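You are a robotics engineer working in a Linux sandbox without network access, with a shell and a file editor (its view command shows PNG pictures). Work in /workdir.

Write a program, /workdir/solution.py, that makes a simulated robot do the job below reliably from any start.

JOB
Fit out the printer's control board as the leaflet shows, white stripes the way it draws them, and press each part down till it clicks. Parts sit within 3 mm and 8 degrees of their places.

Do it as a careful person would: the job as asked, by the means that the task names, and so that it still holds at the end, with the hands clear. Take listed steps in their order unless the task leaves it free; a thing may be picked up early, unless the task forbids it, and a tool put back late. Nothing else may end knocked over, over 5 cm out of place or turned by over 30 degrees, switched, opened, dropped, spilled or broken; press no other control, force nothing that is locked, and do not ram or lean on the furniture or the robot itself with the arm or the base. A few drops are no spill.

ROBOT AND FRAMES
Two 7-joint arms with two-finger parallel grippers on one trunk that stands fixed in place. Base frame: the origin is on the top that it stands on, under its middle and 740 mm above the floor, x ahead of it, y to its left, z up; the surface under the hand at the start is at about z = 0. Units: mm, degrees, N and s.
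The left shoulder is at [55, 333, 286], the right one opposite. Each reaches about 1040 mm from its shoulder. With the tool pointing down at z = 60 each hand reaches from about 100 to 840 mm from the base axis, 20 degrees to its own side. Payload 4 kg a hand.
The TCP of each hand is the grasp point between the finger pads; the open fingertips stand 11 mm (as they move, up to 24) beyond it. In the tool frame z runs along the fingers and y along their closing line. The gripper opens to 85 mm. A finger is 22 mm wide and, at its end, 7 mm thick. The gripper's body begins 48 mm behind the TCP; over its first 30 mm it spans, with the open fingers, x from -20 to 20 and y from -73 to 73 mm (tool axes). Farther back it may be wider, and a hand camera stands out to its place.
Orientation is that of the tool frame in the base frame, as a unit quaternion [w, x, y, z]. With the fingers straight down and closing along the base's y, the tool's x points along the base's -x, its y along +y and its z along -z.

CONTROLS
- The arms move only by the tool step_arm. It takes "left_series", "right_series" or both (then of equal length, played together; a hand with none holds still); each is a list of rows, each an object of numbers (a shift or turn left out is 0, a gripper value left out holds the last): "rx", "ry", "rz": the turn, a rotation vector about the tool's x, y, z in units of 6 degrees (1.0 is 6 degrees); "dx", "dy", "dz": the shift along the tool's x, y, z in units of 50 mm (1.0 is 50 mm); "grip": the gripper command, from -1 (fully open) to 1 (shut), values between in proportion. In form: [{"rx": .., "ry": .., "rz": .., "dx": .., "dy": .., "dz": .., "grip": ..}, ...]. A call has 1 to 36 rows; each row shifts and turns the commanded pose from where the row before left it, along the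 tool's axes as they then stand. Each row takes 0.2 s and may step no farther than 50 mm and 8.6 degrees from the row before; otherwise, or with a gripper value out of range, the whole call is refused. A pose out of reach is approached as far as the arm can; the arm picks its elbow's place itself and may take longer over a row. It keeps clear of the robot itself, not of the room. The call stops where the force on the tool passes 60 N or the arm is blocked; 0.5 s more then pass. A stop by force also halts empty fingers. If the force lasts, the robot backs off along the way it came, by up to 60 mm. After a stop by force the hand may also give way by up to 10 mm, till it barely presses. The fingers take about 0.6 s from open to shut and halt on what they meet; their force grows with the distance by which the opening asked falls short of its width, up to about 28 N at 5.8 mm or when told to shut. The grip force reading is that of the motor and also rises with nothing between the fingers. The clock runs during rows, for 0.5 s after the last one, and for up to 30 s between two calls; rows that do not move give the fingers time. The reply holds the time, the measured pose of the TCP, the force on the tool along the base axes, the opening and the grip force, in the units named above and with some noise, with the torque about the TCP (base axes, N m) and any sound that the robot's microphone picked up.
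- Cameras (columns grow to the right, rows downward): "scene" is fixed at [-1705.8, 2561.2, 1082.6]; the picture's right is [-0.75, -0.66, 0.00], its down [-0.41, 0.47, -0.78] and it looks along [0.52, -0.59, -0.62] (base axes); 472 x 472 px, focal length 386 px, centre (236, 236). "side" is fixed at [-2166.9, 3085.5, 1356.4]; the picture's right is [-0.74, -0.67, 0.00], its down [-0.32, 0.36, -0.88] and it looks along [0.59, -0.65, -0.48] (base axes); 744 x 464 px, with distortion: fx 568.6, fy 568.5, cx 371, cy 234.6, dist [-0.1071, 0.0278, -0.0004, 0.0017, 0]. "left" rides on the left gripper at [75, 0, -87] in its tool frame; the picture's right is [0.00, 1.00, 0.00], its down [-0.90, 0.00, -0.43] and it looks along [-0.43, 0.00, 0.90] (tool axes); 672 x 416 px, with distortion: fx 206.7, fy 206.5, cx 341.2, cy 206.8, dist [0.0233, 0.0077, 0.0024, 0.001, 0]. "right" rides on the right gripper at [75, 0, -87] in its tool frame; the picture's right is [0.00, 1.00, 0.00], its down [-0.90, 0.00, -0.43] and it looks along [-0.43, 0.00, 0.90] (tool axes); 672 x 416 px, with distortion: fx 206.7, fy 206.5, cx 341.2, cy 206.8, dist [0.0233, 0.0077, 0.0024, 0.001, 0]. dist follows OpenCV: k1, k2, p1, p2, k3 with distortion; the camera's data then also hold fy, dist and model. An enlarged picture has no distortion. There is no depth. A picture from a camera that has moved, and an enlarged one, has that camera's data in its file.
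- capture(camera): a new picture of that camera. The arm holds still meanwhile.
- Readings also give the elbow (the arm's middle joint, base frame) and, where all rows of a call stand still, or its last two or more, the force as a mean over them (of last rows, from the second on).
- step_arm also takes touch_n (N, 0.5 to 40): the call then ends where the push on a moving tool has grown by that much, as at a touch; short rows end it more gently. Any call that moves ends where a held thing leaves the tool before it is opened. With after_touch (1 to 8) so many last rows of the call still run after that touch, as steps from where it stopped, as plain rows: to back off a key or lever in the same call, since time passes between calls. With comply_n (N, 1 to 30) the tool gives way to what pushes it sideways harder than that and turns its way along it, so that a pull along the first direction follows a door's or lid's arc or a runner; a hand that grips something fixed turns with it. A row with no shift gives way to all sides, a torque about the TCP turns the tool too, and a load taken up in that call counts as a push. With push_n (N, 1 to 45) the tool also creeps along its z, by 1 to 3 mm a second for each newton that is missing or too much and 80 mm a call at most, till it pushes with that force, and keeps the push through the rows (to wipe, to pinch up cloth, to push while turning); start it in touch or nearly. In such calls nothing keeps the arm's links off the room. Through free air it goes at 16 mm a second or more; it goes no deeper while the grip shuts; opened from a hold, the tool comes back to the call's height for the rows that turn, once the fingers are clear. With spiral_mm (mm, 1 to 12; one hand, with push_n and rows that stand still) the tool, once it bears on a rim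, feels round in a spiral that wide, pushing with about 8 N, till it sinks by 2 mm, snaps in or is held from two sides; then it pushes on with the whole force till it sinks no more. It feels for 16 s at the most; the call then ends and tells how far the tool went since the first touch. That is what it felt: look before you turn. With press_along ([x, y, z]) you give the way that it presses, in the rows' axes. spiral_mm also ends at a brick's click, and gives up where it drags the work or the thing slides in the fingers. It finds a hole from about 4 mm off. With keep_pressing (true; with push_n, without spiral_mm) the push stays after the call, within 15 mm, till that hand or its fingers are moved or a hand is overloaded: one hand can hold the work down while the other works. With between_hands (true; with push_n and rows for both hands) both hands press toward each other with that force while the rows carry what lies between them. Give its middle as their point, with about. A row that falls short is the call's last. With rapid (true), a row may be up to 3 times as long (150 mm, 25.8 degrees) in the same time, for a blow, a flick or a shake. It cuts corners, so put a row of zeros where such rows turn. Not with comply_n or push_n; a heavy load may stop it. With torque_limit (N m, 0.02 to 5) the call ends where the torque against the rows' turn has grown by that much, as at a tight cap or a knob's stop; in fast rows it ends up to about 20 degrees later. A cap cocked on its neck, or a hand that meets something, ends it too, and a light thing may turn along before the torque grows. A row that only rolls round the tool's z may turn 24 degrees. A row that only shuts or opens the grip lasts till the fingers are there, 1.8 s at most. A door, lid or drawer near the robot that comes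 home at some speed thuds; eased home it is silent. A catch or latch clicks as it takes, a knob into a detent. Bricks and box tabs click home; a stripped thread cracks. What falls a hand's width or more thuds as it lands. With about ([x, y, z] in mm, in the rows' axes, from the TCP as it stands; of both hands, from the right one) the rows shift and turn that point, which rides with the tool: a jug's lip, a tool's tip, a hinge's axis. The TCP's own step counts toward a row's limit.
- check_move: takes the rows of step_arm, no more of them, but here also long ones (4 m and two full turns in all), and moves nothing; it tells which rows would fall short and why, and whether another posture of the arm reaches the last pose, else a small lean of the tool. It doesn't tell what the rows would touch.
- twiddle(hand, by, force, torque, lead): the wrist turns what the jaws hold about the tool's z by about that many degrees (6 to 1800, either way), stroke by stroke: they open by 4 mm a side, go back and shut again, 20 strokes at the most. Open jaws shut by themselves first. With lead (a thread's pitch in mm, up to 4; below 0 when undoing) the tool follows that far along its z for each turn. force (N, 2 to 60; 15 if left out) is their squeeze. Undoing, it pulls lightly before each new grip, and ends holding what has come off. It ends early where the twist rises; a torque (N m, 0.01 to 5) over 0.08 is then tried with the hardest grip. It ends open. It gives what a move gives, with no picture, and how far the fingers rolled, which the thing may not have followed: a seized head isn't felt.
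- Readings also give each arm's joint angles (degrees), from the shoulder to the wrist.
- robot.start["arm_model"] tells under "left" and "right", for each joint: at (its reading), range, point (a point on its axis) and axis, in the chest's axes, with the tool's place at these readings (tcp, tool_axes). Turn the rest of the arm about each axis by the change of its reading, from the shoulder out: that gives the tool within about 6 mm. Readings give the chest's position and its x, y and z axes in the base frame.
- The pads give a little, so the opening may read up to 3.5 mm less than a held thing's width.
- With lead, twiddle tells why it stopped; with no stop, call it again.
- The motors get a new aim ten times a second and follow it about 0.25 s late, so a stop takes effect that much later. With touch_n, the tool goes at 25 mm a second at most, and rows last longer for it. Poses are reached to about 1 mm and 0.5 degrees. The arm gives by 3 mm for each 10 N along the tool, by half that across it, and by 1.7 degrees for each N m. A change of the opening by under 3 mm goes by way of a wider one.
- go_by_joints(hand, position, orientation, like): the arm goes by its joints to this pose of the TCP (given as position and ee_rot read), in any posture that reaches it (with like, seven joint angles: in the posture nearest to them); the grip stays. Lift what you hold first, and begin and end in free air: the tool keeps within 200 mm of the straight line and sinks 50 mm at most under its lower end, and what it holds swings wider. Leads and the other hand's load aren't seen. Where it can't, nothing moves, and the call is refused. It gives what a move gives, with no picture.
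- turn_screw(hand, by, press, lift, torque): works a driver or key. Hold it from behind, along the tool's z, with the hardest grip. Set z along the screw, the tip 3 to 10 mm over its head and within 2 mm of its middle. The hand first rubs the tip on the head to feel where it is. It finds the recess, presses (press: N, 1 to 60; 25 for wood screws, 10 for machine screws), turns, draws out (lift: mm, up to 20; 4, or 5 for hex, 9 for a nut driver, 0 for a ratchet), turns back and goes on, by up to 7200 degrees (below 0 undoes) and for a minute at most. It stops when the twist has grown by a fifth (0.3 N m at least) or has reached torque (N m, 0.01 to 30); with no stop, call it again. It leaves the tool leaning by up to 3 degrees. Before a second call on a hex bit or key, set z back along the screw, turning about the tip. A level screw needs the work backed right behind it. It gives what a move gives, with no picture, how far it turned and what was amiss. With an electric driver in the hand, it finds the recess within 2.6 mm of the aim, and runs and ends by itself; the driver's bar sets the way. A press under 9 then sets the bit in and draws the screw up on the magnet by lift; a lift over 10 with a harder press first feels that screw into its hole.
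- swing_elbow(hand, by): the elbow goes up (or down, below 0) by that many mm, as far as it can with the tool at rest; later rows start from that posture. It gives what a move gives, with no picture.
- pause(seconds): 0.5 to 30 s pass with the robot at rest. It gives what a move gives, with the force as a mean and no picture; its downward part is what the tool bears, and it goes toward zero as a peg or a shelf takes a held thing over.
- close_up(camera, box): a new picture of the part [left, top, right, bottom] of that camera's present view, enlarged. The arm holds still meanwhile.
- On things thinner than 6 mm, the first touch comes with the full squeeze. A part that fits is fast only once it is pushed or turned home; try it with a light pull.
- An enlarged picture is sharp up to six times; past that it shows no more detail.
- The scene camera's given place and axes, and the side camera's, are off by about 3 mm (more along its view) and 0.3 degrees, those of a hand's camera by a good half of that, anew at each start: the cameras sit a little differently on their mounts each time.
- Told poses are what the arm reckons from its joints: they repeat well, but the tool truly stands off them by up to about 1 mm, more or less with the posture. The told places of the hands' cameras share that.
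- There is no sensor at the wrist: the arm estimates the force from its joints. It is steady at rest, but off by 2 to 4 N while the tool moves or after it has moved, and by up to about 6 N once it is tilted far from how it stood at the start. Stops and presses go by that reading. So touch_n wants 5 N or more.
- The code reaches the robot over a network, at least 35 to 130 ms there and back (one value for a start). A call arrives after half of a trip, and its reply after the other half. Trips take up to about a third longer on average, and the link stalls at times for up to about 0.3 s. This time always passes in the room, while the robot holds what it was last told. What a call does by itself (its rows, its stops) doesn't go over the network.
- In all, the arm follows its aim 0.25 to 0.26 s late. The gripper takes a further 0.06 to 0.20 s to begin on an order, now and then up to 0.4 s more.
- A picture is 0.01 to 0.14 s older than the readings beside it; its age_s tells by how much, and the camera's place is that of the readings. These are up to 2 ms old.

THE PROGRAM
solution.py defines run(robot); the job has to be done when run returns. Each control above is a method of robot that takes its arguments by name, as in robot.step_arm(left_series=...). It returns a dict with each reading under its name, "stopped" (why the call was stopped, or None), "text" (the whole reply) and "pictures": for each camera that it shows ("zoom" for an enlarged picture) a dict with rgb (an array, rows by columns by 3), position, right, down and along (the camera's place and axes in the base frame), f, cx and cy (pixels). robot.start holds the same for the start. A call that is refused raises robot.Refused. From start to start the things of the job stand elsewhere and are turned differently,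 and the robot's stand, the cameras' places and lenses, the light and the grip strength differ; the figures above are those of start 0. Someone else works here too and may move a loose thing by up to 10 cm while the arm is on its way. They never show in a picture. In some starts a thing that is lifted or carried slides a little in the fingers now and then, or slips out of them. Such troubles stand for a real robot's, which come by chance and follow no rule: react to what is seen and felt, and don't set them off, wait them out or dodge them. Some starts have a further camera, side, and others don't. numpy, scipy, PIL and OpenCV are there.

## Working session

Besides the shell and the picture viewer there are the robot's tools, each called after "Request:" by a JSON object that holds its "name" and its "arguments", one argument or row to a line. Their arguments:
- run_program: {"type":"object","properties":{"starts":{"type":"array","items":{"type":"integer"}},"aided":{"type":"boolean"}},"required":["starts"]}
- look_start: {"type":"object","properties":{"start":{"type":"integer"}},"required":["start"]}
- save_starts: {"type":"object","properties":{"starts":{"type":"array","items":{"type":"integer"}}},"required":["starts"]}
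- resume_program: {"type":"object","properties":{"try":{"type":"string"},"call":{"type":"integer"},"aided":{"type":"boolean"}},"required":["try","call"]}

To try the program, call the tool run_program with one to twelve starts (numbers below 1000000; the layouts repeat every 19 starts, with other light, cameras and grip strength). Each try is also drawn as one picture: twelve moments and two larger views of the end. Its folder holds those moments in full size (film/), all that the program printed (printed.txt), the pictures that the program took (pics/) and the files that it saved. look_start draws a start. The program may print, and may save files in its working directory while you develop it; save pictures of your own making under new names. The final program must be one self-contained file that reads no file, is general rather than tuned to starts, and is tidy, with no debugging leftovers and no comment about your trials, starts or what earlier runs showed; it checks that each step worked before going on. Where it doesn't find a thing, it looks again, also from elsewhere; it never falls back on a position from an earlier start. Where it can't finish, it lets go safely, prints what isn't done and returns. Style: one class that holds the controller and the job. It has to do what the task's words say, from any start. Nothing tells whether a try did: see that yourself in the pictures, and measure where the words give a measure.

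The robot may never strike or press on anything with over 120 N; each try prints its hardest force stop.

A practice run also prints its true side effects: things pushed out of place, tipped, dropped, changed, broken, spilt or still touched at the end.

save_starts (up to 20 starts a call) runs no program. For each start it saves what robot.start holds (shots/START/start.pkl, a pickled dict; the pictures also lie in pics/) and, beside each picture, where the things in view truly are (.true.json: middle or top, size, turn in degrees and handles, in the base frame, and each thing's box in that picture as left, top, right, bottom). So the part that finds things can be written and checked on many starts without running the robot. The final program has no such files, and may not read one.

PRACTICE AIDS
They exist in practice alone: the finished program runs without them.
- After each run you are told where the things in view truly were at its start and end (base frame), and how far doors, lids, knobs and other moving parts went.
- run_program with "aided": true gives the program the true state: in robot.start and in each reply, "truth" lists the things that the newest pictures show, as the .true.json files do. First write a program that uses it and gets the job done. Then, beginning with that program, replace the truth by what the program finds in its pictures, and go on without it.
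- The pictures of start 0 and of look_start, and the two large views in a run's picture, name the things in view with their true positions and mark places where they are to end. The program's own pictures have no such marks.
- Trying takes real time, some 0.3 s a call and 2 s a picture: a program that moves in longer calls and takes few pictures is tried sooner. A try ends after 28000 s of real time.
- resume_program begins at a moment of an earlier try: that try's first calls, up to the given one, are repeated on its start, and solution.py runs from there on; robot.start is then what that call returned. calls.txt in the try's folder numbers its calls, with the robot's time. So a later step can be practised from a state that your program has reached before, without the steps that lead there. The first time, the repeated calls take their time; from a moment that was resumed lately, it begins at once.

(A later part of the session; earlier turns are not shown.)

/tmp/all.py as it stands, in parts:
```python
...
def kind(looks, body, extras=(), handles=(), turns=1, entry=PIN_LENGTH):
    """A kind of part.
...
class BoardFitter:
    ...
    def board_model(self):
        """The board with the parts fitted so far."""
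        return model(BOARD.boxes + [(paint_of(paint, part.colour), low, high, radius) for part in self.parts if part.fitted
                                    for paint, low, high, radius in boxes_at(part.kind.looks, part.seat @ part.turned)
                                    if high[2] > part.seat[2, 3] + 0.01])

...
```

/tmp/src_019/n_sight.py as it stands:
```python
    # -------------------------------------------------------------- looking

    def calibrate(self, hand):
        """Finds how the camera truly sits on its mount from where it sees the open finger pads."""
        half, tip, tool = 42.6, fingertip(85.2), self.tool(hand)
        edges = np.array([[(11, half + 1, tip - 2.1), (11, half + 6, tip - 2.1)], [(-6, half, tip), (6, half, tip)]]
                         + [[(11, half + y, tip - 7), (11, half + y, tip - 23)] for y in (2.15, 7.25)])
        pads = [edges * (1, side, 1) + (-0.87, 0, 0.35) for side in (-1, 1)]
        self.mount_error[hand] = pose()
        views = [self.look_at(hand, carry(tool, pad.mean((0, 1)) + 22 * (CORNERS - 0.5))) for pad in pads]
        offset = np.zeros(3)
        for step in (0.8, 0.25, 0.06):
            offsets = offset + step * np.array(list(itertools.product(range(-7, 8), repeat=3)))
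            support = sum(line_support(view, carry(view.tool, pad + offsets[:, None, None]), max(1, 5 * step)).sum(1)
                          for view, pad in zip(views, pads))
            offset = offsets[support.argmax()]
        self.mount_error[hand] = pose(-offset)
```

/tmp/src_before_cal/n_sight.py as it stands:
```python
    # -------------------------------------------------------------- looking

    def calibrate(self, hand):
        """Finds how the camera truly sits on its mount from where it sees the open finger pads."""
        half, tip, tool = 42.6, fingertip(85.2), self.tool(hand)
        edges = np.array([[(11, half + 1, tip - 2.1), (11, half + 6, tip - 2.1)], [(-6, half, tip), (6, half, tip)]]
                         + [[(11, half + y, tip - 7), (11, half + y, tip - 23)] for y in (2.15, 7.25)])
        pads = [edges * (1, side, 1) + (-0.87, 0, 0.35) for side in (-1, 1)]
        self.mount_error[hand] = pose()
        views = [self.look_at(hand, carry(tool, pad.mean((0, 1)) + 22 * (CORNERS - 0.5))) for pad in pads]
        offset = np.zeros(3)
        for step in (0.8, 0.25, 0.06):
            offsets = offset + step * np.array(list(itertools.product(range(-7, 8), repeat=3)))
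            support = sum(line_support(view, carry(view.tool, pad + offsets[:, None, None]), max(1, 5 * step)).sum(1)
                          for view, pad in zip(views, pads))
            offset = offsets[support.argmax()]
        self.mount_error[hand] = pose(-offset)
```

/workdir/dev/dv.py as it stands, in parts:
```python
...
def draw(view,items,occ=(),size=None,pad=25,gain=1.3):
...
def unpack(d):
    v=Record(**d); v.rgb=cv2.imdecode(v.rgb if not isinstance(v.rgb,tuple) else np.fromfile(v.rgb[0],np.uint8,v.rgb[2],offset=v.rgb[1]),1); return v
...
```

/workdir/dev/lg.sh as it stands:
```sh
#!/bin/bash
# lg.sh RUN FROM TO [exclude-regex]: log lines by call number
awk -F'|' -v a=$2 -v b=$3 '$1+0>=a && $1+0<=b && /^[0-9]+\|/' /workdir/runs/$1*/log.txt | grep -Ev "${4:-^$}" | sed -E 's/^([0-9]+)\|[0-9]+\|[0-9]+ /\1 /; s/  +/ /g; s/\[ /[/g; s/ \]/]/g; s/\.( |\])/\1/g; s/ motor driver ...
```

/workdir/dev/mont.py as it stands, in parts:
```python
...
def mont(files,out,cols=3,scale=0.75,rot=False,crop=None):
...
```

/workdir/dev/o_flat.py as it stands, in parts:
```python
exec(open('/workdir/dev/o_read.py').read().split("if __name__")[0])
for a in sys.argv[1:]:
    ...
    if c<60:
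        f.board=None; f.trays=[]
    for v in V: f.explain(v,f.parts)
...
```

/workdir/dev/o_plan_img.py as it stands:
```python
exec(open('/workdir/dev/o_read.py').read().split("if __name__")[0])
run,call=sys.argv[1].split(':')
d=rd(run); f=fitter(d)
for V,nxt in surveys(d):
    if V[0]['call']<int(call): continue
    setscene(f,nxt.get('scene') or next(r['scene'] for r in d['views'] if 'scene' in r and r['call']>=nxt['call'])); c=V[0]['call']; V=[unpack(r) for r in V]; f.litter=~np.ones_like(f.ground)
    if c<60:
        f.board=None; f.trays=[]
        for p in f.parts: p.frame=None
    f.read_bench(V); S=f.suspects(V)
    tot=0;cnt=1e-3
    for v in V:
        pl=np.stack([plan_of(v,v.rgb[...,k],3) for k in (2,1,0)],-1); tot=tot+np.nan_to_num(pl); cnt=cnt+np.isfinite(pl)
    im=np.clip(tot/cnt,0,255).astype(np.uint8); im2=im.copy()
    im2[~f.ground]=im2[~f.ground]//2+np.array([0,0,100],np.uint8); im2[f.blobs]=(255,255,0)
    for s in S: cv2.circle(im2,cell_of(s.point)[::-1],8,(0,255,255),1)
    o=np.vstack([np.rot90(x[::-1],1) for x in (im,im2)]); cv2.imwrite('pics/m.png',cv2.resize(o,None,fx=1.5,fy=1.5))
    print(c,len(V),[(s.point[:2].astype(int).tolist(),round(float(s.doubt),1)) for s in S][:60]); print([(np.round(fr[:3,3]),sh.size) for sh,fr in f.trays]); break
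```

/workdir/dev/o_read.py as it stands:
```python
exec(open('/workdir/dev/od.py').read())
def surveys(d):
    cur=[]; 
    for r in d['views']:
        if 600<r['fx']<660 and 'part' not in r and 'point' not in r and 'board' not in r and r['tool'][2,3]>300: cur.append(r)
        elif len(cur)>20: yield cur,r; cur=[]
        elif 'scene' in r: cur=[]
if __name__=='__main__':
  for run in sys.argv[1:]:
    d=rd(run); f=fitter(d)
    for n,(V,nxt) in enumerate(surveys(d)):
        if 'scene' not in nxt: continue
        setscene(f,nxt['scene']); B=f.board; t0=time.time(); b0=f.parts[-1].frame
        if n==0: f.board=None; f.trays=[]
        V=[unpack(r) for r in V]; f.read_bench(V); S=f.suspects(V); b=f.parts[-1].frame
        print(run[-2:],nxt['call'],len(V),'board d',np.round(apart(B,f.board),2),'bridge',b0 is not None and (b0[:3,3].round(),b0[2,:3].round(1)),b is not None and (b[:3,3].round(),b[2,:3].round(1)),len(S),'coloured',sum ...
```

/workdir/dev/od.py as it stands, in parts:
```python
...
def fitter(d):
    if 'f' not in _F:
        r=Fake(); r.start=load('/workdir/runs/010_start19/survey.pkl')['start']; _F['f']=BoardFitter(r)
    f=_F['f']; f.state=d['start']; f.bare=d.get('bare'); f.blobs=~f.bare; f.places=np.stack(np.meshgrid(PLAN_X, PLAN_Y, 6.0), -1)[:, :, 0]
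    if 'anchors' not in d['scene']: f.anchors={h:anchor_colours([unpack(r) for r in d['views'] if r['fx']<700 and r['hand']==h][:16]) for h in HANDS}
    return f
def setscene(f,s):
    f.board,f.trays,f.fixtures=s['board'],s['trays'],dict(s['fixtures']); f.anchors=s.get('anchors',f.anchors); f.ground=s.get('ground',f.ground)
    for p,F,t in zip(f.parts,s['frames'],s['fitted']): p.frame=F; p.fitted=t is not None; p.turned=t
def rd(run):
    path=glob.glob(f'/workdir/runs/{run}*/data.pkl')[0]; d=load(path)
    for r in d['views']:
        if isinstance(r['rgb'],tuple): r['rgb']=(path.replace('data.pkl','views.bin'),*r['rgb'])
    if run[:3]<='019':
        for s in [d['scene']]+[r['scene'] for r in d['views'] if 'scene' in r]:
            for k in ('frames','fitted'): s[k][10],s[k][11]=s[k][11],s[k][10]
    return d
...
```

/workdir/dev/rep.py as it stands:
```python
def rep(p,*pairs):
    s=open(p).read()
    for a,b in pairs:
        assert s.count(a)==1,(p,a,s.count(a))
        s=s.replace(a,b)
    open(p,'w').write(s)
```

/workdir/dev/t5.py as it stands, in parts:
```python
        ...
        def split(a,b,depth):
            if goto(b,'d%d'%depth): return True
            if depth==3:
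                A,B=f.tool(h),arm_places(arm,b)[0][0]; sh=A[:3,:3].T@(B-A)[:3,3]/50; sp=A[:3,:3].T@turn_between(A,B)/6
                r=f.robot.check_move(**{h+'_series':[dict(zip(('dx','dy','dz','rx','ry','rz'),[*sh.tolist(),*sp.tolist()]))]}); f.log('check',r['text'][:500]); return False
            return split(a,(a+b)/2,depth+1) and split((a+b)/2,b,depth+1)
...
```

```bash
cd /workdir; sed -i "s/        f.board=None; f.trays=\[\]$/        f.board=None; f.trays=[]; f.fixtures.pop('tall',0); f.fixtures.pop('clutter',0); f.ground=np.ones_like(f.ground)/" dev/o_flat.py dev/o_plan_img.py; python3 dev/o_flat.py 030_start158:0; cat src/c_fit.py; sed -n 1,60p src/m_motion.py
```

```text
030_start158 run had trays [array([ 327., -142.,   -0.]), array([ 327., -142.,   -0.])] bridge (array([574., 395.,   0.]), array([-0., -0.,  1.]))
   t0 [331. 339.] y-90 m0.82 s0.73 | [ 327. -142.] y-90 m0.69 s0.63 | [ 771. -295.] y179 m0.55 s0.12
   t1 [ 327. -142.] y-90 m0.81 s0.75 | [331. 339.] y-90 m0.68 s0.62 | [ 771. -296.] y179 m0.55 s0.11
   board [339.  82.] y-20 m0.71 s0.73 | [ 595. -527.] y89 m0.64 s0.11 | [548. -17.] y89 m0.61 s0.24
   br [576. 397.] y179 m0.78 s0.98 | [ 436. -417.] y89 m0.56 s0.49 | [ 435. -615.] y89 m0.51 s0.46
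   br [581. 400.] y0 m0.77 s0.45 | [ 438. -419.] y89 m0.53 s0.53 | [ 167. -732.] y0 m0.52 s0.10
   br [573. 344.] y179 m0.67 s0.26 | [ 199. -680.] y-25 m0.62 s0.07 | [ 499. -381.] y-45 m0.61 s0.21

# ------------------------------------------------------------------ pictures
# A view holds a picture, its camera's pose (x right, y down, z along) and its lens.

def project(view, points):
    local = (np.asarray(points, float) - view.pose[:3, 3]) @ view.pose[:3, :3]
    depth = np.maximum(local[..., 2], 1.0)
    x, y = local[..., 0] / depth, local[..., 1] / depth
    if view.dist is not None:
        k1, k2, p1, p2, k3 = view.dist
        r2 = np.minimum(x * x + y * y, 6.0)
        radial = 1 + r2 * (k1 + r2 * (k2 + r2 * k3))
        x, y = (x * radial + 2 * p1 * x * y + p2 * (r2 + 2 * x * x),
                y * radial + p1 * (r2 + 2 * y * y) + 2 * p2 * x * y)
    return np.stack([view.cx + view.fx * x, view.cy + view.fy * y], -1)


def rays_through(view, pixels):
    pixels = np.asarray(pixels, float)
    local = np.stack([(pixels[..., 0] - view.cx) / view.fx, (pixels[..., 1] - view.cy) / view.fy,
                      np.ones(pixels.shape[:-1])], -1)
    return unit(local @ view.pose[:3, :3].T)


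def pixel_size(view, point):
    return np.linalg.norm(point - view.pose[:3, 3]) / view.fx


def inside(view, pixels, margin=0.0):
    rows, columns = view.rgb.shape[:2]
    return ((pixels >= margin) & (pixels <= (columns - 1 - margin, rows - 1 - margin))).all(-1)


def sample(image, pixels):
    """Bilinear samples of an image at a two-dimensional array of pixel positions."""
    pixels = pixels.astype(np.float32)
    return np.float32(cv2.remap(image, pixels[..., 0], pixels[..., 1], cv2.INTER_LINEAR, borderMode=cv2.BORDER_REPLICATE))


def hidden(view, points, occluders):
    """Which points lie behind one of the (model, pose) pairs."""
    result = np.zeros(len(points), bool)
    for shape, frame in occluders:
        back = inverse(frame)
        eye = carry(back, view.pose[:3, 3])
        result |= cast(shape, eye, carry(back, points) - eye)[0] < 1
    return result


def visible_edges(view, shape, frame, occluders=()):
    """Points on the edges of a model that a view shows, with the face on either side of each."""
    eye = carry(inverse(frame), view.pose[:3, 3])
    pixel = pixel_size(view, carry(frame, shape.middle))
    owner, axis, corner = np.nonzero((shape.radii >= 0)[:, None, None] & ~CORNERS.T)
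    radius, along = shape.radii[owner, None], np.eye(3)[axis]
    outward = np.where(CORNERS[corner], 1.0, -1.0) * (1 - along)
    middles = (shape.low + shape.high)[owner] / 2 + outward * ((shape.high - shape.low)[owner] / 2 - radius)
    lengths = (shape.high - shape.low)[owner, axis] - 2 * radius[:, 0] - 5 * pixel
    facing = ((eye - middles) * outward > 0).sum(1)
    tangent = np.cross(along, eye - middles)
    middles += radius * unit(np.where(facing[:, None] == 1, tangent * np.sign((tangent * outward).sum(1))[:, None], outward))
    counts = np.clip(lengths / (6 * pixel), 1, 24).astype(int) * ((facing > 0) & (lengths > 0))
    edge = np.repeat(np.arange(len(counts)), counts)
    steps = ((np.arange(len(edge)) - (np.cumsum(counts) - counts)[edge] + 0.5) / counts[edge] - 0.5) * lengths[edge]
    points, along, owner = middles[edge] + steps[:, None] * along[edge], along[edge], owner[edge]
    rays = points - eye
    reach = np.linalg.norm(rays, axis=1)
    across = np.cross(along, unit(rays))
    keep = (np.linalg.norm(across, axis=1) > 0.25) & inside(view, project(view, carry(frame, points)), 4)
    across = unit(across)
    slack = shape.radii[owner]
    distance, which, _ = cast(shape, eye, unit(rays))
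    keep &= (distance > reach - 0.3) | (which == owner)
    sides = []
    for sign in (-1, 1):
        beside = points + sign * across * (0.7 * pixel + 0.6 * slack)[:, None]
        distance, which, face = cast(shape, eye, unit(beside - eye))
        sides.append(np.where(np.isfinite(distance), 6 * which + face, -1))
        keep &= ~hidden(view, carry(frame, points + sign * across * 5 * pixel), occluders)
    paints = np.array(shape.paints + ('',))
    alike = paints[sides[0] // 6] == paints[sides[1] // 6]
    keep &= ~(alike & (sides[0] % 6 == sides[1] % 6))
    return Record(points=points[keep], across=across[keep], sides=np.array(sides).T[keep],
                  weight=np.where(alike, 0.3, 1.0)[keep], pixel=pixel)


def face_colours(view, shape, frame, occluders=()):
    """The median colour that the view has on each face of a model and those like it; NaN where none is seen."""
    outline = project(view, carry(frame, shape.corners))
    rows, columns = view.rgb.shape[:2]
    low = np.clip(outline.min(0), 0, (columns - 2, rows - 2))
    high = np.clip(outline.max(0), low + 1, (columns - 1, rows - 1))
    grid = np.stack(np.meshgrid(*np.linspace(low, high, 44).T), -1)
    rays = rays_through(view, grid).reshape(-1, 3)
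    distance, which, face = cast(shape, carry(inverse(frame), view.pose[:3, 3]), rays @ frame[:3, :3])
    seen = np.isfinite(distance)
    seen[seen] = ~hidden(view, view.pose[:3, 3] + rays[seen] * distance[seen, None], occluders)
    colours = sample(view.rgb, grid).reshape(-1, 3)[seen]
    faces = (6 * which + face)[seen]
    alike = (6 * np.unique(shape.paints, return_inverse=True)[1][:, None] + np.arange(6)).ravel()
    planes = np.stack([shape.low, shape.high], -1).ravel().round(1)
    table = np.full((len(alike) + 1, 3), np.nan)
    for groups, enough in ((alike, 1), (alike * 1000 + planes, 12)):
        for group, count in zip(*np.unique(groups[faces], return_counts=True)):
            if count >= enough:
                table[:-1][groups == group] = np.median(colours[groups[faces] == group], 0)
    return table


def match_edges(view, shape, frame, reach, occluders=()):
    """For each visible edge point, the picture's edge within reach (mm) across it."""
    edges = visible_edges(view, shape, frame, occluders)
    if len(edges.points) < 4:
        return None
    start = project(view, carry(frame, edges.points))
    normal = unit(project(view, carry(frame, edges.points + 0.1 * edges.across)) - start)
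    span = max(3, round(reach / edges.pixel))
    steps = np.arange(-span - 3, span + 4)
    line = start[:, None] + steps[:, None] * normal[:, None]
    tangent = (normal[:, ::-1] * (1, -1))[:, None]
    profile = sum(sample(view.rgb, line + k * tangent) for k in (-2.4, -0.8, 0.8, 2.4)) / 4
    slope = ndimage.gaussian_filter1d(profile, 1.0, axis=1, order=1, mode='nearest')
    colours = face_colours(view, shape, frame, occluders)[edges.sides]
    colours = np.where(np.isnan(colours), profile[:, [0, -1]], colours)
    expected = unit(colours[:, 1] - colours[:, 0])
    strength = np.maximum(np.einsum('nkc,nc->nk', slope, expected), 0)
    peak = (strength >= np.roll(strength, 1, 1)) & (strength > np.roll(strength, -1, 1)) & (abs(steps) <= span)
    best = (peak * np.sqrt(strength) * np.exp(-0.7 * (steps / span) ** 2)).argmax(1).clip(1, len(steps) - 2)
    each = np.arange(len(best))
    before, at, after = (strength[each, best + k] for k in (-1, 0, 1))
    offset = steps[best] + np.clip((before - after) / (2 * np.minimum(before - 2 * at + after, -1e-6)), -1, 1)
    edges.normal, edges.view = normal, view
    edges.target = (start * normal).sum(1) + offset
    faint = np.clip(1.2 + colours.mean((1, 2)) / 30, 0, 4)
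    edges.found = peak[each, best] * np.clip(at / faint, 0, 1)
    edges.plain = np.where(edges.sides.min(1) < 0, 1, np.linalg.norm(colours[:, 1] - colours[:, 0], axis=1) / (12 * faint)).clip(0.1, 1)
    return edges


def edge_errors(edges, frame):
    return (project(edges.view, carry(frame, edges.points)) * edges.normal).sum(1) - edges.target


def refine(views, shape, frame, freedom=(30, 30, 30, 30, 30, 30), reaches=(1.5, 1.0, 0.6, 0.4), occluders=()):
    """Fits a model's pose to the edges in the views.

    freedom is how far the pose may be off: mm along and degrees about the base axes.
    Returns the pose and the share of the model's edges that the pictures bear out.
    """
    centre = carry(frame, shape.middle)
    about = carry(frame, shape.middle + (shape.size + 4) * (np.array(list(np.ndindex(7, 7, 3))) / (6, 6, 2) - 0.5))
    occluders = [one for one in occluders if any(hidden(view, about, [one]).any() for view in views)]

    def moved(step):
        rotation = Rotation.from_rotvec(step[3:], degrees=True).as_matrix()
        return pose(centre + step[:3] - rotation @ centre, rotation) @ frame

    step, support, prior = np.zeros(6), 0.0, 1 / np.square(freedom)
    for reach in reaches:
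        found = [match_edges(view, shape, moved(step), reach, occluders) for view in views]
        found = [edges for edges in found if edges is not None]
        if not found:
            return frame, 0.0

        def errors(step):
            return np.concatenate([edge_errors(edges, moved(step)) for edges in found])

        wanted = np.concatenate([edges.weight for edges in found])
        weight = wanted * np.concatenate([edges.found for edges in found])
        pixel = np.concatenate([np.full(len(edges.weight), edges.pixel) for edges in found])
        error = errors(step)
        jacobian = np.stack([(errors(step + 0.01 * d) - error) / 0.01 for d in np.eye(6)], 1)
        change = np.zeros(6)
        for scale in (0.6, 0.4, 0.3, 0.2, 0.2):
            spread = np.maximum(scale * reach / pixel, 0.6)
            trust = 0.15 * weight / (1 + ((error + jacobian @ change) / spread) ** 2)
            change = -np.linalg.solve(jacobian.T @ (trust[:, None] * jacobian) + np.diag(prior),
                                      jacobian.T @ (trust * error) + prior * step)
        step += change
        support = weight @ (abs(errors(step)) < np.maximum(1.3, 0.25 / pixel)) / wanted.sum()
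    return moved(step), float(support)


def firmness(view, shape, frame, occluders=(), ways=range(0, 180, 15), unseen=0.0):
    """The share of a model's edges that a view bears out, in that way (degrees in the picture) in which it is least.

    Edges between faces that look alike count for little. unseen is what it comes to where no edge shows.
    """
    edges = match_edges(view, shape, frame, 0.6, occluders)
    if edges is None:
        return unseen
    good = edges.found * (abs(edge_errors(edges, frame)) < max(1.3, 0.25 / edges.pixel))
    directions = np.array([turn(Z, way)[:2, 0] for way in ways])
    weights = (edges.plain * np.sqrt(edges.weight))[:, None] * (edges.normal @ directions.T) ** 4
    return float(((good @ weights + 0.3 * unseen) / (weights.sum(0) + 0.3)).min())


def line_support(view, lines, blur):
    """How strong the picture's edge is along each line; lines is an array (..., 2, 3) of end points."""
    ends = project(view, lines).reshape(-1, 2, 2)
    spots = ends[:, :1] + np.linspace(0, 1, 8)[:, None] * (ends[:, 1:] - ends[:, :1])
    normal = blur * unit((ends[:, 1:] - ends[:, :1])[..., ::-1] * (1, -1))
    image = cv2.GaussianBlur(np.float32(view.rgb), (0, 0), blur)
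    step = (sample(image, spots + normal) - sample(image, spots - normal)) * inside(view, spots)[..., None]
    return np.sqrt(np.linalg.norm(step.mean(1), axis=1)).reshape(lines.shape[:-2])

# ------------------------------------------------------------------ the controller and the job

HANDS = ('left', 'right')
OTHER = {'left': 'right', 'right': 'left'}
SIDE = {'left': 1, 'right': -1}
WIDE_OPEN = 85.0
MOST_LEAN = 68.0
HOVER = 45.0
STAGE_COST = 3.0
PLAIN = 0.72
SURVEY_STATIONS = {'left': ((720, 90), (380, 90), (700, -90), (400, -90)),
                   'right': ((-380, -90), (-60, -90), (-420, 90), (-100, 90))}
SURVEY_SHIFTS = ((390, 0), (340, 60), (420, -50))
JOINT_SWEEPS = np.array([1, 1, 0.7, 0.7, 0.4, 0.5, 0.2])
HAND_MARGINS = {'pad': 0.0, 'finger': 2.0, 'palm': 6.0, 'hand': 6.0}


def fixture(boxes, margin, frame=None):
    return Record(shape=model(boxes or [box('', 1, 1, -2, -1)]), frame=pose() if frame is None else frame, margin=margin)


class BoardFitter:
    """Finds the parts, brings each into a hold that suits its place, and presses it home."""

    def __init__(self, robot):
        self.robot = robot
        self.state = robot.start
        self.arms = {hand: read_arm(robot.start, hand) for hand in HANDS}
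        self.aim = {hand: self.tool(hand) for hand in HANDS}
        self.lens = {hand: self.view_from(robot.start['pictures'][hand]) for hand in HANDS}
        self.mount = {hand: inverse(self.tool(hand)) @ self.lens[hand].pose for hand in HANDS}
        self.held = {hand: None for hand in HANDS}
        self.random = np.random.default_rng(0)
        self.board, self.dropped, self.loosened = None, False, False
        self.parts = [Record(name=f'{colour} {name}', colour=colour, kind=KINDS[name], kind_name=name, step=step,
                             seat=pose(seat), frame=None, not_at=[], pushes=[], sure=True, merit=1.0, fitted=False, turned=pose(),
                             stripe_seen='white' not in KINDS[name].looks.paints, shunned=0.0, staged=0, stuck=0)
                      for step, entries in enumerate(STEPS) for colour, name, seat in entries]
        for one in KINDS.values():
            one.grasps, one.rests, one.templates = grasps(one), rests(one), templates(one.looks)
        self.anchors, self.trays, self.sounds, self.surveys, self.leniency = {}, [], [], 0, 0.0
        self.ground = np.ones((len(PLAN_Y), len(PLAN_X)), bool)
        self.litter = ~self.ground
        self.bare = self.blobs = self.places = self.lost_at = self.working = None
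        self.fixtures = {
            'bench': fixture([box('', 3000, 3000, -50, 0)], -0.5),
            'columns': fixture([box('', 90, 90, 0, 335, *arm.shoulder[:2]) for arm in self.arms.values()], 10.0),
            'mast': fixture([box('', 110, 110, 0, 900, 0)], 10.0),
            'beyond': fixture([box('', 3000, 400, 0, 2000, 0, y) for y in (PLAN_Y[0] - 180, PLAN_Y[-1] + 200)]
                              + [box('', 400, 3000, 0, 2000, -450)], 0.0),
            'unseen': fixture([box('', 900, 3000, 0, 110, 550), box('', 500, 3000, 0, 280, 800)], 10.0)}

    # -------------------------------------------------------------- readings

    def heed(self, reply):
        """Notes the sounds that a reply tells of."""
        for line in reply['text'].splitlines():
            self.sounds += [sound for sound in ('snap', 'pop') if line.startswith('heard') and sound in line]
            self.loosened |= line.startswith('heard') and 'pop' in line
```

```bash
cd /workdir; cat src/n_sight.py; cat dev/t_lib.py | cut -c1-220; cat dev/t4.py | cut -c1-200 | head -70; sed -n 1,70p runs/030_start158/calls.txt | cut -c1-100 | awk 'NR>30'
```

```text
    # -------------------------------------------------------------- looking

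    def calibrate(self, hand, pictures):
        """Finds how the camera truly sits on its mount from pairs of pictures of the open finger pads.

        Each pair has another background, so that only the pads' own edges show in all of them.
        """
        offset = np.zeros(3)
        for step, count in ((0.8, 9), (0.25, 7), (0.06, 7)):
            offsets = offset + step * np.array(list(itertools.product(range(-count, count + 1), repeat=3)))
            support = sum(line_support(view, carry(view.tool, pad + offsets[:, None, None]), max(1, 5 * step)).sum(1)
                          for pair in pictures for view, pad in zip(pair, pad_edges()))
            offset = offsets[support.argmax()]
        self.mount[hand] = pose(-offset) @ self.mount[hand]

import pickle,time,traceback
np.set_printoptions(precision=2,suppress=True,linewidth=170)
def tname(p): return {'blue processor module':'processor module','yellow relay':'bed relay','pale fan bridge':'fan bridge'}.get(p.name,p.name)
class Dev(BoardFitter):
    def __init__(s,robot):
        s.L=open('log.txt','w'); s.B=open('views.bin','wb'); s.t0=time.time(); s.out=[]; s.T={}; s.n=0; s.failed=[]; s.lost=[]
        super().__init__(robot); s.note(robot.start); s.all=list(s.parts)
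        for name in ('close_up','step_arm','go_by_joints','pause'): s.wrap(name)
    def wrap(s,name):
        fn=getattr(s.robot,name)
        def call(**k):
            s.n+=1
            try: r=fn(**k)
            except s.robot.Refused as e: s.log('   REFUSED',name,str(e)[:200]); raise
            s.note(r); heard=[l for l in r['text'].split('\n') if l.startswith('heard')]
            if heard or (r.get('stopped') and 'touch' not in str(r['stopped'])): s.log('   !',name,r.get('stopped'),heard)
            return r
        setattr(s.robot,name,call)
    def note(s,r):
        for t in r.get('truth',[]): s.T[t['name']]=t
    def log(s,*a): print('%d|%.0f|%.0f'%(s.n,s.state['time'],time.time()-s.t0),*a,file=s.L,flush=True)
    def st(s,hand,tag=''):
        r=s.state; s.log(tag,'p',s.tool(hand)[:3,3],'F',s.force(hand),'gap',s.gap(hand),r[hand+'_finger_force'],r['stopped'])
    def zoom(s,hand,window):
        v=super().zoom(hand,window); d=dict(vars(v)); b=cv2.imencode('.png',v.rgb)[1].tobytes(); d['rgb']=(s.B.tell(),len(b)); s.B.write(b); s.B.flush(); d['call']=s.n; s.out.append(d); v.rec=d; return v
    def scene(s): return dict(board=s.board,trays=s.trays,fixtures=dict(s.fixtures),anchors=dict(s.anchors),ground=s.ground,frames=[p.frame for p in s.all],fitted=[getattr(p,'turned',None) if p.fitted else None for p in 
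    def save(s): pickle.dump(dict(views=s.out,truth=s.T,start={k:v for k,v in s.robot.start.items() if k!='pictures'},scene=s.scene(),bare=s.bare),open('data.pkl','wb'))
    def part(s,name): return next(p for p in s.parts if p.name==name)
    def desc(s,p,F):
        return '%s c%s up%s yaw%.0f'%(p.name,carry(F,p.kind.looks.middle).round(1),F[2,:3].round(2),math.degrees(math.atan2(F[1,0],F[0,0])))
    def identify(s,view,point,parts,hints):
        A=super().identify(view,point,parts,hints); view.rec.update(point=point,parts=[p.name for p in parts],scene=s.scene(),answers=[(a.part.name,a.frame,a.merit) for a in A])
        if not A: s.log('identify',point.round(),'nothing'); return A
        a=A[0]; o=next((b for b in A if b.part is not a.part),None); q=next((b for b in A if b.part is a.part and min(apart(a.frame@t,b.frame)[1] for t in a.part.kind.turns)>20),None)
        s.log('identify',view.hand,point.round(),s.desc(a.part,a.frame),'m %.2f s %.2f'%(a.merit,a.support),'| other',o and '%s %.2f'%(o.part.name,o.merit),'| alt',q and '%.2f'%q.merit); return A
def run(robot):
    f=Dev(robot)
    try: body(f)
    except Exception: f.log(traceback.format_exc()); print('EXC')
    finally: f.save()

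def traced(name,fmt):
    fn=getattr(BoardFitter,name)
    def call(s,*a,**k):
        t0=time.time(); r=fn(s,*a,**k); m=fmt(s,r,*a,**k)
        if m: s.log(name,m,*(['(%.0fs)'%(time.time()-t0)] if time.time()-t0>8 else []))
        return r
    setattr(Dev,name,call)
def gdesc(p,g):
    T=p.kind.grasps.tools[g]; return 'w%.0f lean%.0f c%.1f'%(p.kind.grasps.widths[g],math.degrees(math.atan2(T[2,0],-T[2,2])),p.kind.grasps.costs[g])
def dd(A,B): return '%s %s'%((B-A)[:3,3].round(1),turn_between(A,B).round(1))
def _vo(s,hand,part,frame):
    v=BoardFitter.view_of(s,hand,part,frame); v.rec.update(part=part.name,prior=frame,fit=frame,scene=s.scene(),held=s.held[hand] and s.held[hand].taken); return v
Dev.view_of=_vo
def f_sight(s,r,hand,part,frame,*a):
    s.out[-1]['fit']=r.frame; return 'd%s f%.2f c%.2f%s'%(dd(frame,r.frame),r.firm,r.colours,'' if r.stripe_seen else ' nostripe')
traced('sight',f_sight)
def _ch(s,hand):
    L=s.held[hand]; b=L and L.taken; r=BoardFitter.check_hold(s,hand)
    if s.held[hand]: s.out[-1]['fit']=s.tool(hand)@L.hold; s.log('hold',r,dd(b,L.hold),'f%.2f'%L.firm,'' if L.part.stripe_seen else 'nostripe',L.part.name if not r else '')
    return r
Dev.check_hold=_ch
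traced('press_in',lambda s,r,hand,seated,e:'%s at %s %s'%(r,(s.tool(hand)-seated)[:3,3].round(1),[l[:200] for l in s.state['text'].split('\n') if 'spiral' in l or 'felt' in l]))
traced('bring_tips',lambda s,r,t,g,c:'%s n%d %s'%(r[0],np.isfinite(c).sum(),r[0] and 'at %s z%s y%s gap %.0f'%(r[1][:3,3].round(1),r[1][:3,2],r[1][:3,1],s.gap(r[0]))))
traced('pushers',lambda s,r,p,h,l:'heading %d length %d best %.1f'%(h,l,r[2].min()))
traced('read_stripe',lambda s,r,p:'%s %s'%(p.name,p.stripe_seen))
traced('in_the_way',lambda s,r,p:r and r.name)
traced('nudge',lambda s,r,p:p.name)
traced('press_home',lambda s,r,*a:str(r))
def _cs(s,hand,part,clicked):
    n=len(s.out); BoardFitter.check_seat(s,hand,part,clicked); seat=s.board@part.seat@part.turned; F=LAST['r'][0]; s.out[n]['fit']=F
    s.log('seat',clicked,part.fitted,dd(seat,F),'f%.2f'%LAST['f'])
Dev.check_seat=_cs
_firm=firmness
def firmness(*a,**k):
    LAST['f']=r=_firm(*a,**k); return r
traced('plan',lambda s,r,part,*a,**k:'%s %s'%(part.name,r and '%s %s cost %.1f %s'%(r.hand,gdesc(part,r.grasp),r.cost,'SEAT' if r.stage is None else 'STAGE '+s.desc(part,r.stage))))
traced('travel',lambda s,r,hand,t:not r and 'FAILED %s %s z%s x%s from %s'%(hand,t[:3,3].round(),t[:3,2].round(2),t[:3,0].round(2),s.joints(hand).round()))
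traced('set_gap',lambda s,r,hand,g:g==0 and 'gap %.1f force %.0f F%s'%(s.gap(hand),s.state[hand+'_finger_force'],s.force(hand)))
traced('slide',lambda s,r,hand,t,pace=20,**k:(pace<=3 or not r) and '%s z%.1f err%s F%s %s'%(r,t[2,3],(s.tool(hand)-t)[:3,3].round(1),s.force(hand).round(),s.state['stopped'] or ''))
traced('find_board',lambda s,r,hand:'%s %s'%(r,s.board[:3,3]))
traced('survey',lambda s,r:'missing %s'%[p.name for p in s.parts if p.frame is None])
traced('look_again',lambda s,r,p:'%s %s'%(p.name,p.frame is not None))
traced('shun',lambda s,r,*a:'x') if 0 else 0
def _fit(s,p):
    s.log('=====',p.name,p.frame is not None and s.desc(p,p.frame)); r=BoardFitter.fit(s,p); s.log('FITTED' if r else 'NOT FITTED',p.name); s.save()
    if not r:
        for _ in range(5):
            if s.still_held(s.working): s.put_aside(s.working)
    if not r: s.failed.append(p.name); s.parts=[q for q in s.parts if q is not p]; s.lost.append(p)
    return True
Dev.fit=_fit
_refine=refine; LAST={}
def refine(*a,**k):
    LAST['r']=r=_refine(*a,**k); return r
def _cb(s,hand,point,size):
    B=s.board; r=BoardFitter.check_board(s,hand,point,size); F,sup=LAST['r']; s.out[-1].update(prior=B,board=F,scene=s.scene(),held=s.held[hand] and s.held[hand].hold)
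    s.log('board',r,(carry(F@inverse(B),point)-point).round(1),'yaw %.2f z%.1f s%.2f'%(turn_between(B,F)[2],F[2,3],sup)); return r
Dev.check_board=_cb
def _cal(s,hand,pictures):
    M=s.mount[hand]; one=[]
    for pair in pictures: BoardFitter.calibrate(s,hand,[pair]); one.append((s.mount[hand]-M)[:3,3].round(1).tolist()); s.mount[hand]=M
    BoardFitter.calibrate(s,hand,pictures); s.log('calibrate',hand,(s.mount[hand]-M)[:3,3],one)
    for r in s.out:
        if r['hand']==hand and r['fx']<700: r['pose']=r['tool']@s.mount[hand]
Dev.calibrate=_cal
traced('review',lambda s,r:'done')
def body(f):
    f.work(); f.clear_up(); f.log('END',f.failed); print('not fitted',f.failed)
31 38.2 s close_up
32 42.9 s go_by_joints
33 46.5 s go_by_joints
34 60.6 s go_by_joints
35 60.7 s close_up
36 60.8 s close_up
37 60.9 s close_up
38 61.1 s close_up
39 61.2 s close_up
40 61.3 s close_up
41 64.0 s go_by_joints
42 64.1 s close_up
43 64.2 s close_up
44 64.3 s close_up
45 64.5 s close_up
46 64.6 s close_up
47 64.7 s close_up
48 73.5 s go_by_joints
49 73.6 s close_up
50 73.8 s close_up
51 73.9 s close_up
52 74.0 s close_up
53 74.1 s close_up
54 74.2 s close_up
55 77.2 s go_by_joints
56 77.3 s close_up
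57 77.5 s close_up
58 77.6 s close_up
59 77.7 s close_up
60 77.8 s close_up
61 78.0 s close_up
62 105.5 s go_by_joints
63 109.1 s go_by_joints
64 109.2 s close_up
65 116.9 s go_by_joints
66 120.5 s go_by_joints
67 123.7 s go_by_joints
68 123.8 s close_up
69 130.4 s go_by_joints
70 130.5 s close_up
```

```bash
cd /workdir; python3 - <<'E'
exec(open('/workdir/dev/rep.py').read())
rep('/workdir/dev/o_read.py',("        elif len(cur)>20: yield cur,r; cur=[]","        elif len(cur)>20 and 'scene' in r: yield cur,r; cur=[]"))
E
python3 dev/o_flat.py 030_start158:0 030_start158:154
```

```text
030_start158 run had trays [array([ 327., -142.,   -0.]), array([ 327., -142.,   -0.])] bridge (array([574., 395.,   0.]), array([-0., -0.,  1.]))
   t0 [329. 337.] y-90 m0.81 s0.50 | [ 327. -142.] y-90 m0.69 s0.63 | [772. 465.] y179 m0.55 s0.14
   t1 [ 327. -142.] y-90 m0.81 s0.75 | [329. 337.] y-90 m0.68 s0.38 | [772. 464.] y179 m0.55 s0.13
   board [338.  82.] y-20 m0.73 s0.62 | [ 595. -527.] y89 m0.64 s0.11 | [548. 217.] y89 m0.61 s0.19
   br [574. 395.] y0 m0.78 s0.58 | [ 436. -417.] y89 m0.56 s0.49 | [ 435. -615.] y89 m0.51 s0.46
   br [579. 397.] y0 m0.71 s0.25 | [ 438. -419.] y89 m0.53 s0.53 | [ 167. -732.] y0 m0.52 s0.10
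   br [574. 449.] y0 m0.66 s0.22 | [ 199. -680.] y-25 m0.62 s0.07 | [ 499. -381.] y-45 m0.61 s0.21
030_start158 run had trays [array([ 327., -143.,    0.]), array([ 327., -143.,    0.])] bridge (array([573., 395.,   0.]), array([-0., -0.,  1.]))
   t0 [328. 336.] y-90 m0.81 s0.00 | [ 327. -143.] y-90 m0.68 s0.58 | [771. 491.] y179 m0.55 s0.15
   t1 [ 327. -143.] y-90 m0.81 s0.79 | [328. 336.] y-90 m0.68 s0.00 | [771. 491.] y0 m0.55 s0.16
   board [339.  82.] y-15 m0.74 s0.83 | [ 596. -524.] y89 m0.63 s0.00 | [548. -16.] y89 m0.59 s0.00
   br [573. 395.] y0 m0.79 s0.59 | [ 440. -412.] y-5 m0.56 s0.00 | [ 432. -600.] y84 m0.53 s0.00
   br [582. 393.] y179 m0.73 s0.58 | [ 440. -412.] y-5 m0.53 s0.00 | [ 121. -672.] y0 m0.53 s0.09
   br [569. 445.] y4 m0.69 s0.18 | [ 143. -621.] y-15 m0.62 s0.10 | [107. -23.] y-105 m0.60 s0.16
```

```bash
cd /workdir; W=170 dev/lg.sh 030_start158 839 1010 'slide True|snap|None n0|340 855|390 795|nothing' | head -70
```

```text
839 survey missing ['greenD', 'orangeD'] (234s)
839 NOT FITTED greenD
839 ===== redD redD c[562.4 471.2 7.2] up[0 0 1] yaw76
839 plan redD left w19 lean15 c5.8 cost 12.9 STAGE redD c[464 548 7] up[0 0 1] yaw30
843 sight d[-0.4 0.5 -0.2] [0 -0.1 0] f0.83 c0.95
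845 sight d[0 0.1 -0.2] [0 0 0.1] f0.97 c0.96
847 set_gap gap 18.7 force 45 F[0.4 2.6 0.7]
850 hold True [0 0 0.1] [0 0 0] f0.94 
850 plan redD left w19 lean15 c5.1 cost 11.4 STAGE redD c[464 548 7] up[0 0 1] yaw30
852 hold True [0 0 0.1] [0 -0.1 0] f0.93 
859 sight d[0.2 0 -0.2] [0 0 0.1] f0.87 c0.95
859 plan redD left w19 lean0 c1.5 cost 1.7 SEAT
862 sight d[0.1 0.5 0.2] [0.1 0 0.1] f0.98 c0.97
864 sight d[0.2 -0.1 0] [0 0 0] f0.99 c0.96
866 set_gap gap 18.7 force 45 F[-1.8 1.9 1.4]
869 hold True [0 0 0.1] [0 -0.1 0] f0.98 
869 plan redD left w19 lean0 c1.5 cost 1.7 SEAT
872 board True [-0.6 0.9 0.1] yaw 0.23 z0.4 s0.52
873 hold True [0 0 0] [0 -0.1 0] f0.95 
875 hold True [0.1 0 0] [0 -0.1 0] f0.89 
876 board True [-0.3 0.2 -0.1] yaw -0.15 z0.3 s0.49
880 press_in True at [-2.1 0.7 0.3] [] (17s)
887 identify left [365 106 32] redD c[363.2 107.4 31.7] up[0.03 -0.04 1] yaw-18 m 0.86 s 0.91 | other None | alt 0.56
887 look_again redD True
887 seat True False [-1.3 1 0] [-2.9 -1.6 -0.5] f0.16
887 plan redD left w19 lean0 c1.7 cost 2.0 SEAT
890 sight d[-0.4 -0.5 0.1] [2.6 1.1 0.5] f0.92 c0.95
892 sight d[-0.1 0.1 0.2] [0.1 0 0] f0.97 c0.94
894 set_gap gap 18.7 force 45 F[-2 0.6 1.1]
895 ! step_arm None ['heard: pop']
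897 hold True [0.1 0 0] [0.1 -0.2 -0.1] f0.93 
897 plan redD left w19 lean0 c1.5 cost 1.7 SEAT
899 board True [0.7 0.1 0.1] yaw 0.30 z0.3 s0.48
900 hold True [0.1 0 0.1] [0.1 -0.2 -0.1] f0.93 
902 hold True [0.1 0 0] [0.1 -0.3 -0.1] f0.89 
903 board True [-0.7 0 -0.2] yaw -0.12 z0.2 s0.50
907 press_in True at [-2.1 0.9 0.3] [] (16s)
914 identify left [364 108 32] redD c[363.4 107.9 31.6] up[0.03 -0.04 1] yaw-18 m 0.87 s 0.92 | other None | alt 0.56
914 look_again redD True
914 seat True False [-1 1.2 -0.1] [-3 -1.8 -0.7] f0.21
914 plan redD left w19 lean0 c1.7 cost 2.1 SEAT
917 sight d[-1 -0.4 0.1] [2.7 1.2 0.6] f0.95 c0.94
919 sight d[0.2 -0.1 0.4] [0.1 0 0] f0.95 c0.91
921 set_gap gap 18.7 force 45 F[0.3 0.7 1.6]
922 ! step_arm None ['heard: pop']
924 hold True [0.1 -0.1 0.1] [0.1 -0.2 -0.1] f0.91 
924 plan redD left w19 lean0 c1.7 cost 1.8 SEAT
926 board True [-0.4 1.2 0.1] yaw 0.44 z0.3 s0.52
927 hold True [0.1 -0.1 0.1] [0 -0.2 -0.1] f0.91 
929 hold True [0.2 -0.1 0] [0 -0.2 -0.1] f0.88 
930 board False [-0.6 0.4 -1.2] yaw 0.09 z-0.9 s0.37
932 plan redD left w19 lean0 c1.7 cost 1.8 SEAT
934 board True [0.3 -0.3 0.1] yaw 0.10 z0.3 s0.50
935 hold True [0.1 -0.1 0.1] [0.1 -0.2 -0.1] f0.91 
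937 hold True [0.2 -0.1 0] [0 -0.3 -0.1] f0.88 
938 board True [-0.4 -0.1 -0.3] yaw -0.08 z0.1 s0.49
942 press_in True at [-1.9 0.8 0.5] [] (14s)
949 identify left [364 108 32] redD c[362.9 109.4 31.5] up[0.03 -0.03 1] yaw-17 m 0.87 s 0.93 | other None | alt 0.66
949 look_again redD True
949 seat True False [-0.8 1.6 -0.1] [-2.8 -1.8 -0.6] f0.18
949 plan redD left w19 lean0 c1.7 cost 2.1 SEAT
952 sight d[-0.9 -0.4 0.2] [2.5 1.1 0.6] f0.96 c0.95
954 sight d[-0.3 -0.4 0.2] [0 0 0.1] f0.95 c0.82
956 set_gap gap 19.1 force 45 F[-0.4 1.7 0.9]
957 ! step_arm None ['heard: pop']
959 hold True [0 0 0] [0 -0.2 0.1] f0.92 
959 plan redD left w19 lean0 c1.5 cost 1.8 SEAT
961 board True [0.4 0.8 0.2] yaw 0.37 z0.2 s0.52
962 hold True [0 0 0] [0 -0.2 0.1] f0.91 
964 hold True [0.1 0 0] [0 -0.2 0.1] f0.89 
```

```bash
cd /workdir; W=170 dev/lg.sh 030_start161 539 2000 'slide True|snap|None n0|340 855|390 795|nothing|board True|identify.* m (0.[0-3]|-0)' | head -90
```

```text
539 survey missing ['redD'] (191s)
539 NOT FITTED redD
539 ===== orangeD orangeD c[452.3 252.1 10.9] up[0 0 -1] yaw126
539 plan orangeD right w19 lean-120 c4.4 cost 23.6 STAGE orangeD c[384 148 12.5] up[0 -1 0] yaw-150
544 sight d[1 0.7 0.2] [0 0.1 -0.2] f0.98 c0.86 nostripe
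546 sight d[0 -0.2 0] [0 0 0] f0.98 c0.86 nostripe
548 set_gap gap 19.2 force 24 F[-2.4 1.3 2.4]
551 hold True [0.8 -0.1 -0.2] [0.3 -1.3 -0.3] f1.00 nostripe 
551 plan orangeD right w19 lean-120 c4.4 cost 21.7 STAGE orangeD c[384 148 12.5] up[0 -1 0] yaw-150
555 hold True [-0.1 -0.1 0.2] [0 -0.1 0.1] f1.00 nostripe 
562 sight d[1.2 -1.8 0] [0 0 0.2] f0.99 c0.81 nostripe
564 sight d[-0.6 2 0.2] [-0.1 -0.1 0.2] f0.95 c0.31
564 read_stripe orangeD True (9s)
564 plan orangeD right w19 lean60 c8.4 cost 11.1 SEAT
567 sight d[-0.4 0.7 -0.1] [-0.1 0 -0.5] f0.91 c0.20
569 sight d[0 -0.5 0.6] [0 0 0.4] f0.86 c0.13
571 set_gap gap 18.9 force 24 F[1.8 0.5 -1.3]
574 hold True [0.2 -0.1 0] [0 0.2 0] f0.91 
574 plan orangeD right w19 lean60 c8.4 cost 10.8 SEAT
578 hold True [0.2 -0.1 0] [0.1 0.2 -0.1] f0.98 
580 hold True [0.2 -0.1 0] [0.1 0.2 -0.1] f0.97 
587 ! step_arm stopped in row 3 (right hand): it sank and bears again, or is held from two sides; the commanded pose is now the measured one []
587 press_in False at [-1.8 -1.4 -0.9] [] (25s)
593 set_gap gap 0.0 force 20 F[-3.3 0.4 0.9]
597 bring_tips right n48 at [490.3 -42.8 62.9] z[0 0 -1] y[0.85 -0.53 0] gap 0 (12s)
604 press_home False (24s)
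604 seat False False [0.8 -1.1 4.1] [0.6 -0.1 0.3] f0.80
604 plan orangeD left w19 lean-30 c8.6 cost 10.7 SEAT
611 sight d[-1.6 -0.3 -0.1] [-0.3 -2.5 0.3] f0.97 c0.08
613 sight d[0 0.2 -0.1] [0 -0.1 0] f0.93 c0.02
615 set_gap gap 18.9 force 24 F[0.2 2 1.2]
618 hold True [-0.1 -0.1 0] [0.1 0.4 -0.1] f0.96 
618 plan orangeD left w19 lean-30 c8.6 cost 9.6 SEAT
621 hold True [-0.1 -0.1 0] [0 0.3 -0.1] f0.96 
623 hold True [0 -0.1 0] [0 0 -0.2] f0.90 
630 ! step_arm stopped in row 3 (left hand): it sank and bears again, or is held from two sides; the commanded pose is now the measured one []
630 press_in False at [-4.5 1.2 0.5] [] (23s)
632 plan orangeD left w19 lean-30 c8.6 cost 9.6 SEAT
635 hold True [-1.1 -0.1 -0.1] [0 -3 0] f0.96 
637 hold True [0.1 0 0] [-0.1 -0.3 0.1] f0.93 
644 ! step_arm stopped in row 3 (left hand): it sank and bears again, or is held from two sides; the commanded pose is now the measured one []
644 press_in False at [-3 0.9 -0.8] [] (22s)
646 plan orangeD left w19 lean-30 c5.4 cost 16.7 STAGE orangeD c[304 132 7] up[0 0 1] yaw30
649 hold True [-0.4 -0.1 0] [-0.2 1 0.5] f0.86 
656 sight d[1.2 -0.3 -0.4] [0 0 -0.1] f0.93 c0.36
656 plan orangeD left w25 lean-15 c3.7 cost 4.3 SEAT
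659 sight d[0 0.2 0.2] [0 0 0.1] f0.99 c0.33
661 sight d[-0.3 0.2 -0.2] [0 0 0] f0.97 c0.36
663 set_gap gap 24.8 force 24 F[0.7 2.6 0.8]
666 hold True [-0.2 -0.1 0] [0 0.3 0.1] f0.98 
666 plan orangeD left w25 lean-15 c3.7 cost 4.4 SEAT
669 hold True [-0.2 -0.1 0] [0 0.2 0] f0.99 
671 hold True [-0.2 -0.1 0] [0.1 0.1 0] f0.96 
678 ! step_arm stopped in row 3 (left hand): it sank and bears again, or is held from two sides; the commanded pose is now the measured one []
678 press_in False at [-2.9 1 0.2] [] (25s)
680 plan orangeD left w25 lean-15 c3.7 cost 4.6 SEAT
683 hold True [-0.3 0 -0.1] [-0.3 0.2 0.4] f0.97 
685 hold True [-0.3 -0.1 -0.1] [-0.3 0.2 0.4] f0.94 
692 ! step_arm stopped in row 3 (left hand): it sank and bears again, or is held from two sides; the commanded pose is now the measured one []
692 press_in False at [-2.4 1 0.2] [] (26s)
694 plan orangeD left w25 lean-15 c3.3 cost 12.7 STAGE orangeD c[288 -92 7] up[0 0 1] yaw0
696 hold True [-0.4 -0.1 -0.2] [-0.3 0.3 0.5] f0.99 
703 sight d[0.9 -0.2 -0.3] [0 0 0.2] f0.98 c0.31
703 plan orangeD left w25 lean0 c2.1 cost 2.3 SEAT
706 sight d[0.2 0 0.1] [0 0 -0.1] f0.99 c0.30
708 sight d[-0.3 0.1 -0.1] [0 0 0.1] f0.99 c0.32
710 set_gap gap 24.8 force 24 F[-0.2 1.2 1.3]
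713 hold True [0.2 -0.1 0.2] [0 0.1 0] f0.92 
713 plan orangeD left w25 lean0 c2.1 cost 2.3 SEAT
716 hold True [0.2 0 0.2] [0 0.1 -0.1] f0.97 
718 hold True [0.2 0 0.2] [0 0.1 -0.1] f0.92 
725 ! step_arm stopped in row 3 (left hand): it sank and bears again, or is held from two sides; the commanded pose is now the measured one []
725 press_in False at [-0.4 0.1 0.2] [] (34s)
731 set_gap gap 0.0 force 18 F[-0.1 1.6 -0.3]
733 bring_tips left n60 at [481.7 -41.6 62.7] z[0 0 -1] y[-1 0.06 0] gap 0
740 press_home False (17s)
740 seat False False [-0.4 0.1 1.9] [0.7 0.2 0.1] f0.93
740 plan orangeD left w25 lean0 c2.3 cost 2.4 SEAT
743 sight d[0.1 -0.1 0] [0.2 0 0.1] f0.94 c0.17
745 sight d[0 0.3 -0.1] [0 0 0] f0.96 c0.05
747 set_gap gap 25.1 force 24 F[-0.3 2.6 0]
750 hold True [-0.1 0 0] [0 0.1 -0.1] f0.98 
750 plan orangeD left w25 lean0 c2.3 cost 2.3 SEAT
753 hold True [-0.1 0 0] [0 0.1 -0.1] f0.98 
755 hold True [-0.1 0 0] [0 0.2 -0.1] f0.91 
762 ! step_arm stopped in row 3 (left hand): it sank and bears again, or is held from two sides; the commanded pose is now the measured one []
762 press_in False at [-0.5 0.7 0.3] [] (33s)
768 set_gap gap 0.0 force 18 F[-1.3 1.7 0.4]
770 bring_tips left n60 at [481.2 -41.2 62.6] z[0 0 -1] y[-1 0.07 0] gap 0
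777 press_home False (15s)
```

```bash
cd /workdir; cat > dev/o_bv.py <<'E'
exec(open('/workdir/dev/od.py').read())
ims=[]
for a in sys.argv[1:]:
    run,calls=a.split(':'); d=rd(run); f=fitter(d); P={p.name:p for p in f.parts}
    for r in d['views']:
        if str(r['call']) in calls.split(','):
            v=unpack(r); setscene(f,r['scene'])
            items=[(f.board_model(),r['board'] if 'board' in r else r['scene']['board'])]
            if 'fit' in r: items.append((P[r['part']].kind.looks,r['fit']))
            ims.append(cv2.resize(draw(v,items,gain=1.3),(940,582),interpolation=cv2.INTER_AREA))
mont(ims,'pics/m.png',2,1)
E
python3 dev/o_bv.py 030_start158:872,876,884,903; cat runs/030_start158/printed.txt | head -5; W=170 dev/lg.sh 030_start158 876 887
```

```text
EXC
876 board True [-0.3 0.2 -0.1] yaw -0.15 z0.3 s0.49
877 slide True z64.5 err[0.1 0 -0.1] F[-1 1 0] 
878 slide True z55.5 err[0.9 -1 6.8] F[-2 2 15] 
880 ! step_arm stopped in row 3 (left hand): it sank and bears again, or is held from two sides; the commanded pose is now the measured one ['heard: snap']
880 press_in True at [-2.1 0.7 0.3] [] (17s)
881 slide True z56.8 err[0 0 0] F[0 0 1] 
887 identify left [365 106 32] redD c[363.2 107.4 31.7] up[0.03 -0.04 1] yaw-18 m 0.86 s 0.91 | other None | alt 0.56
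887 look_again redD True
887 seat True False [-1.3 1 0] [-2.9 -1.6 -0.5] f0.16
887 plan redD left w19 lean0 c1.7 cost 2.0 SEAT
```

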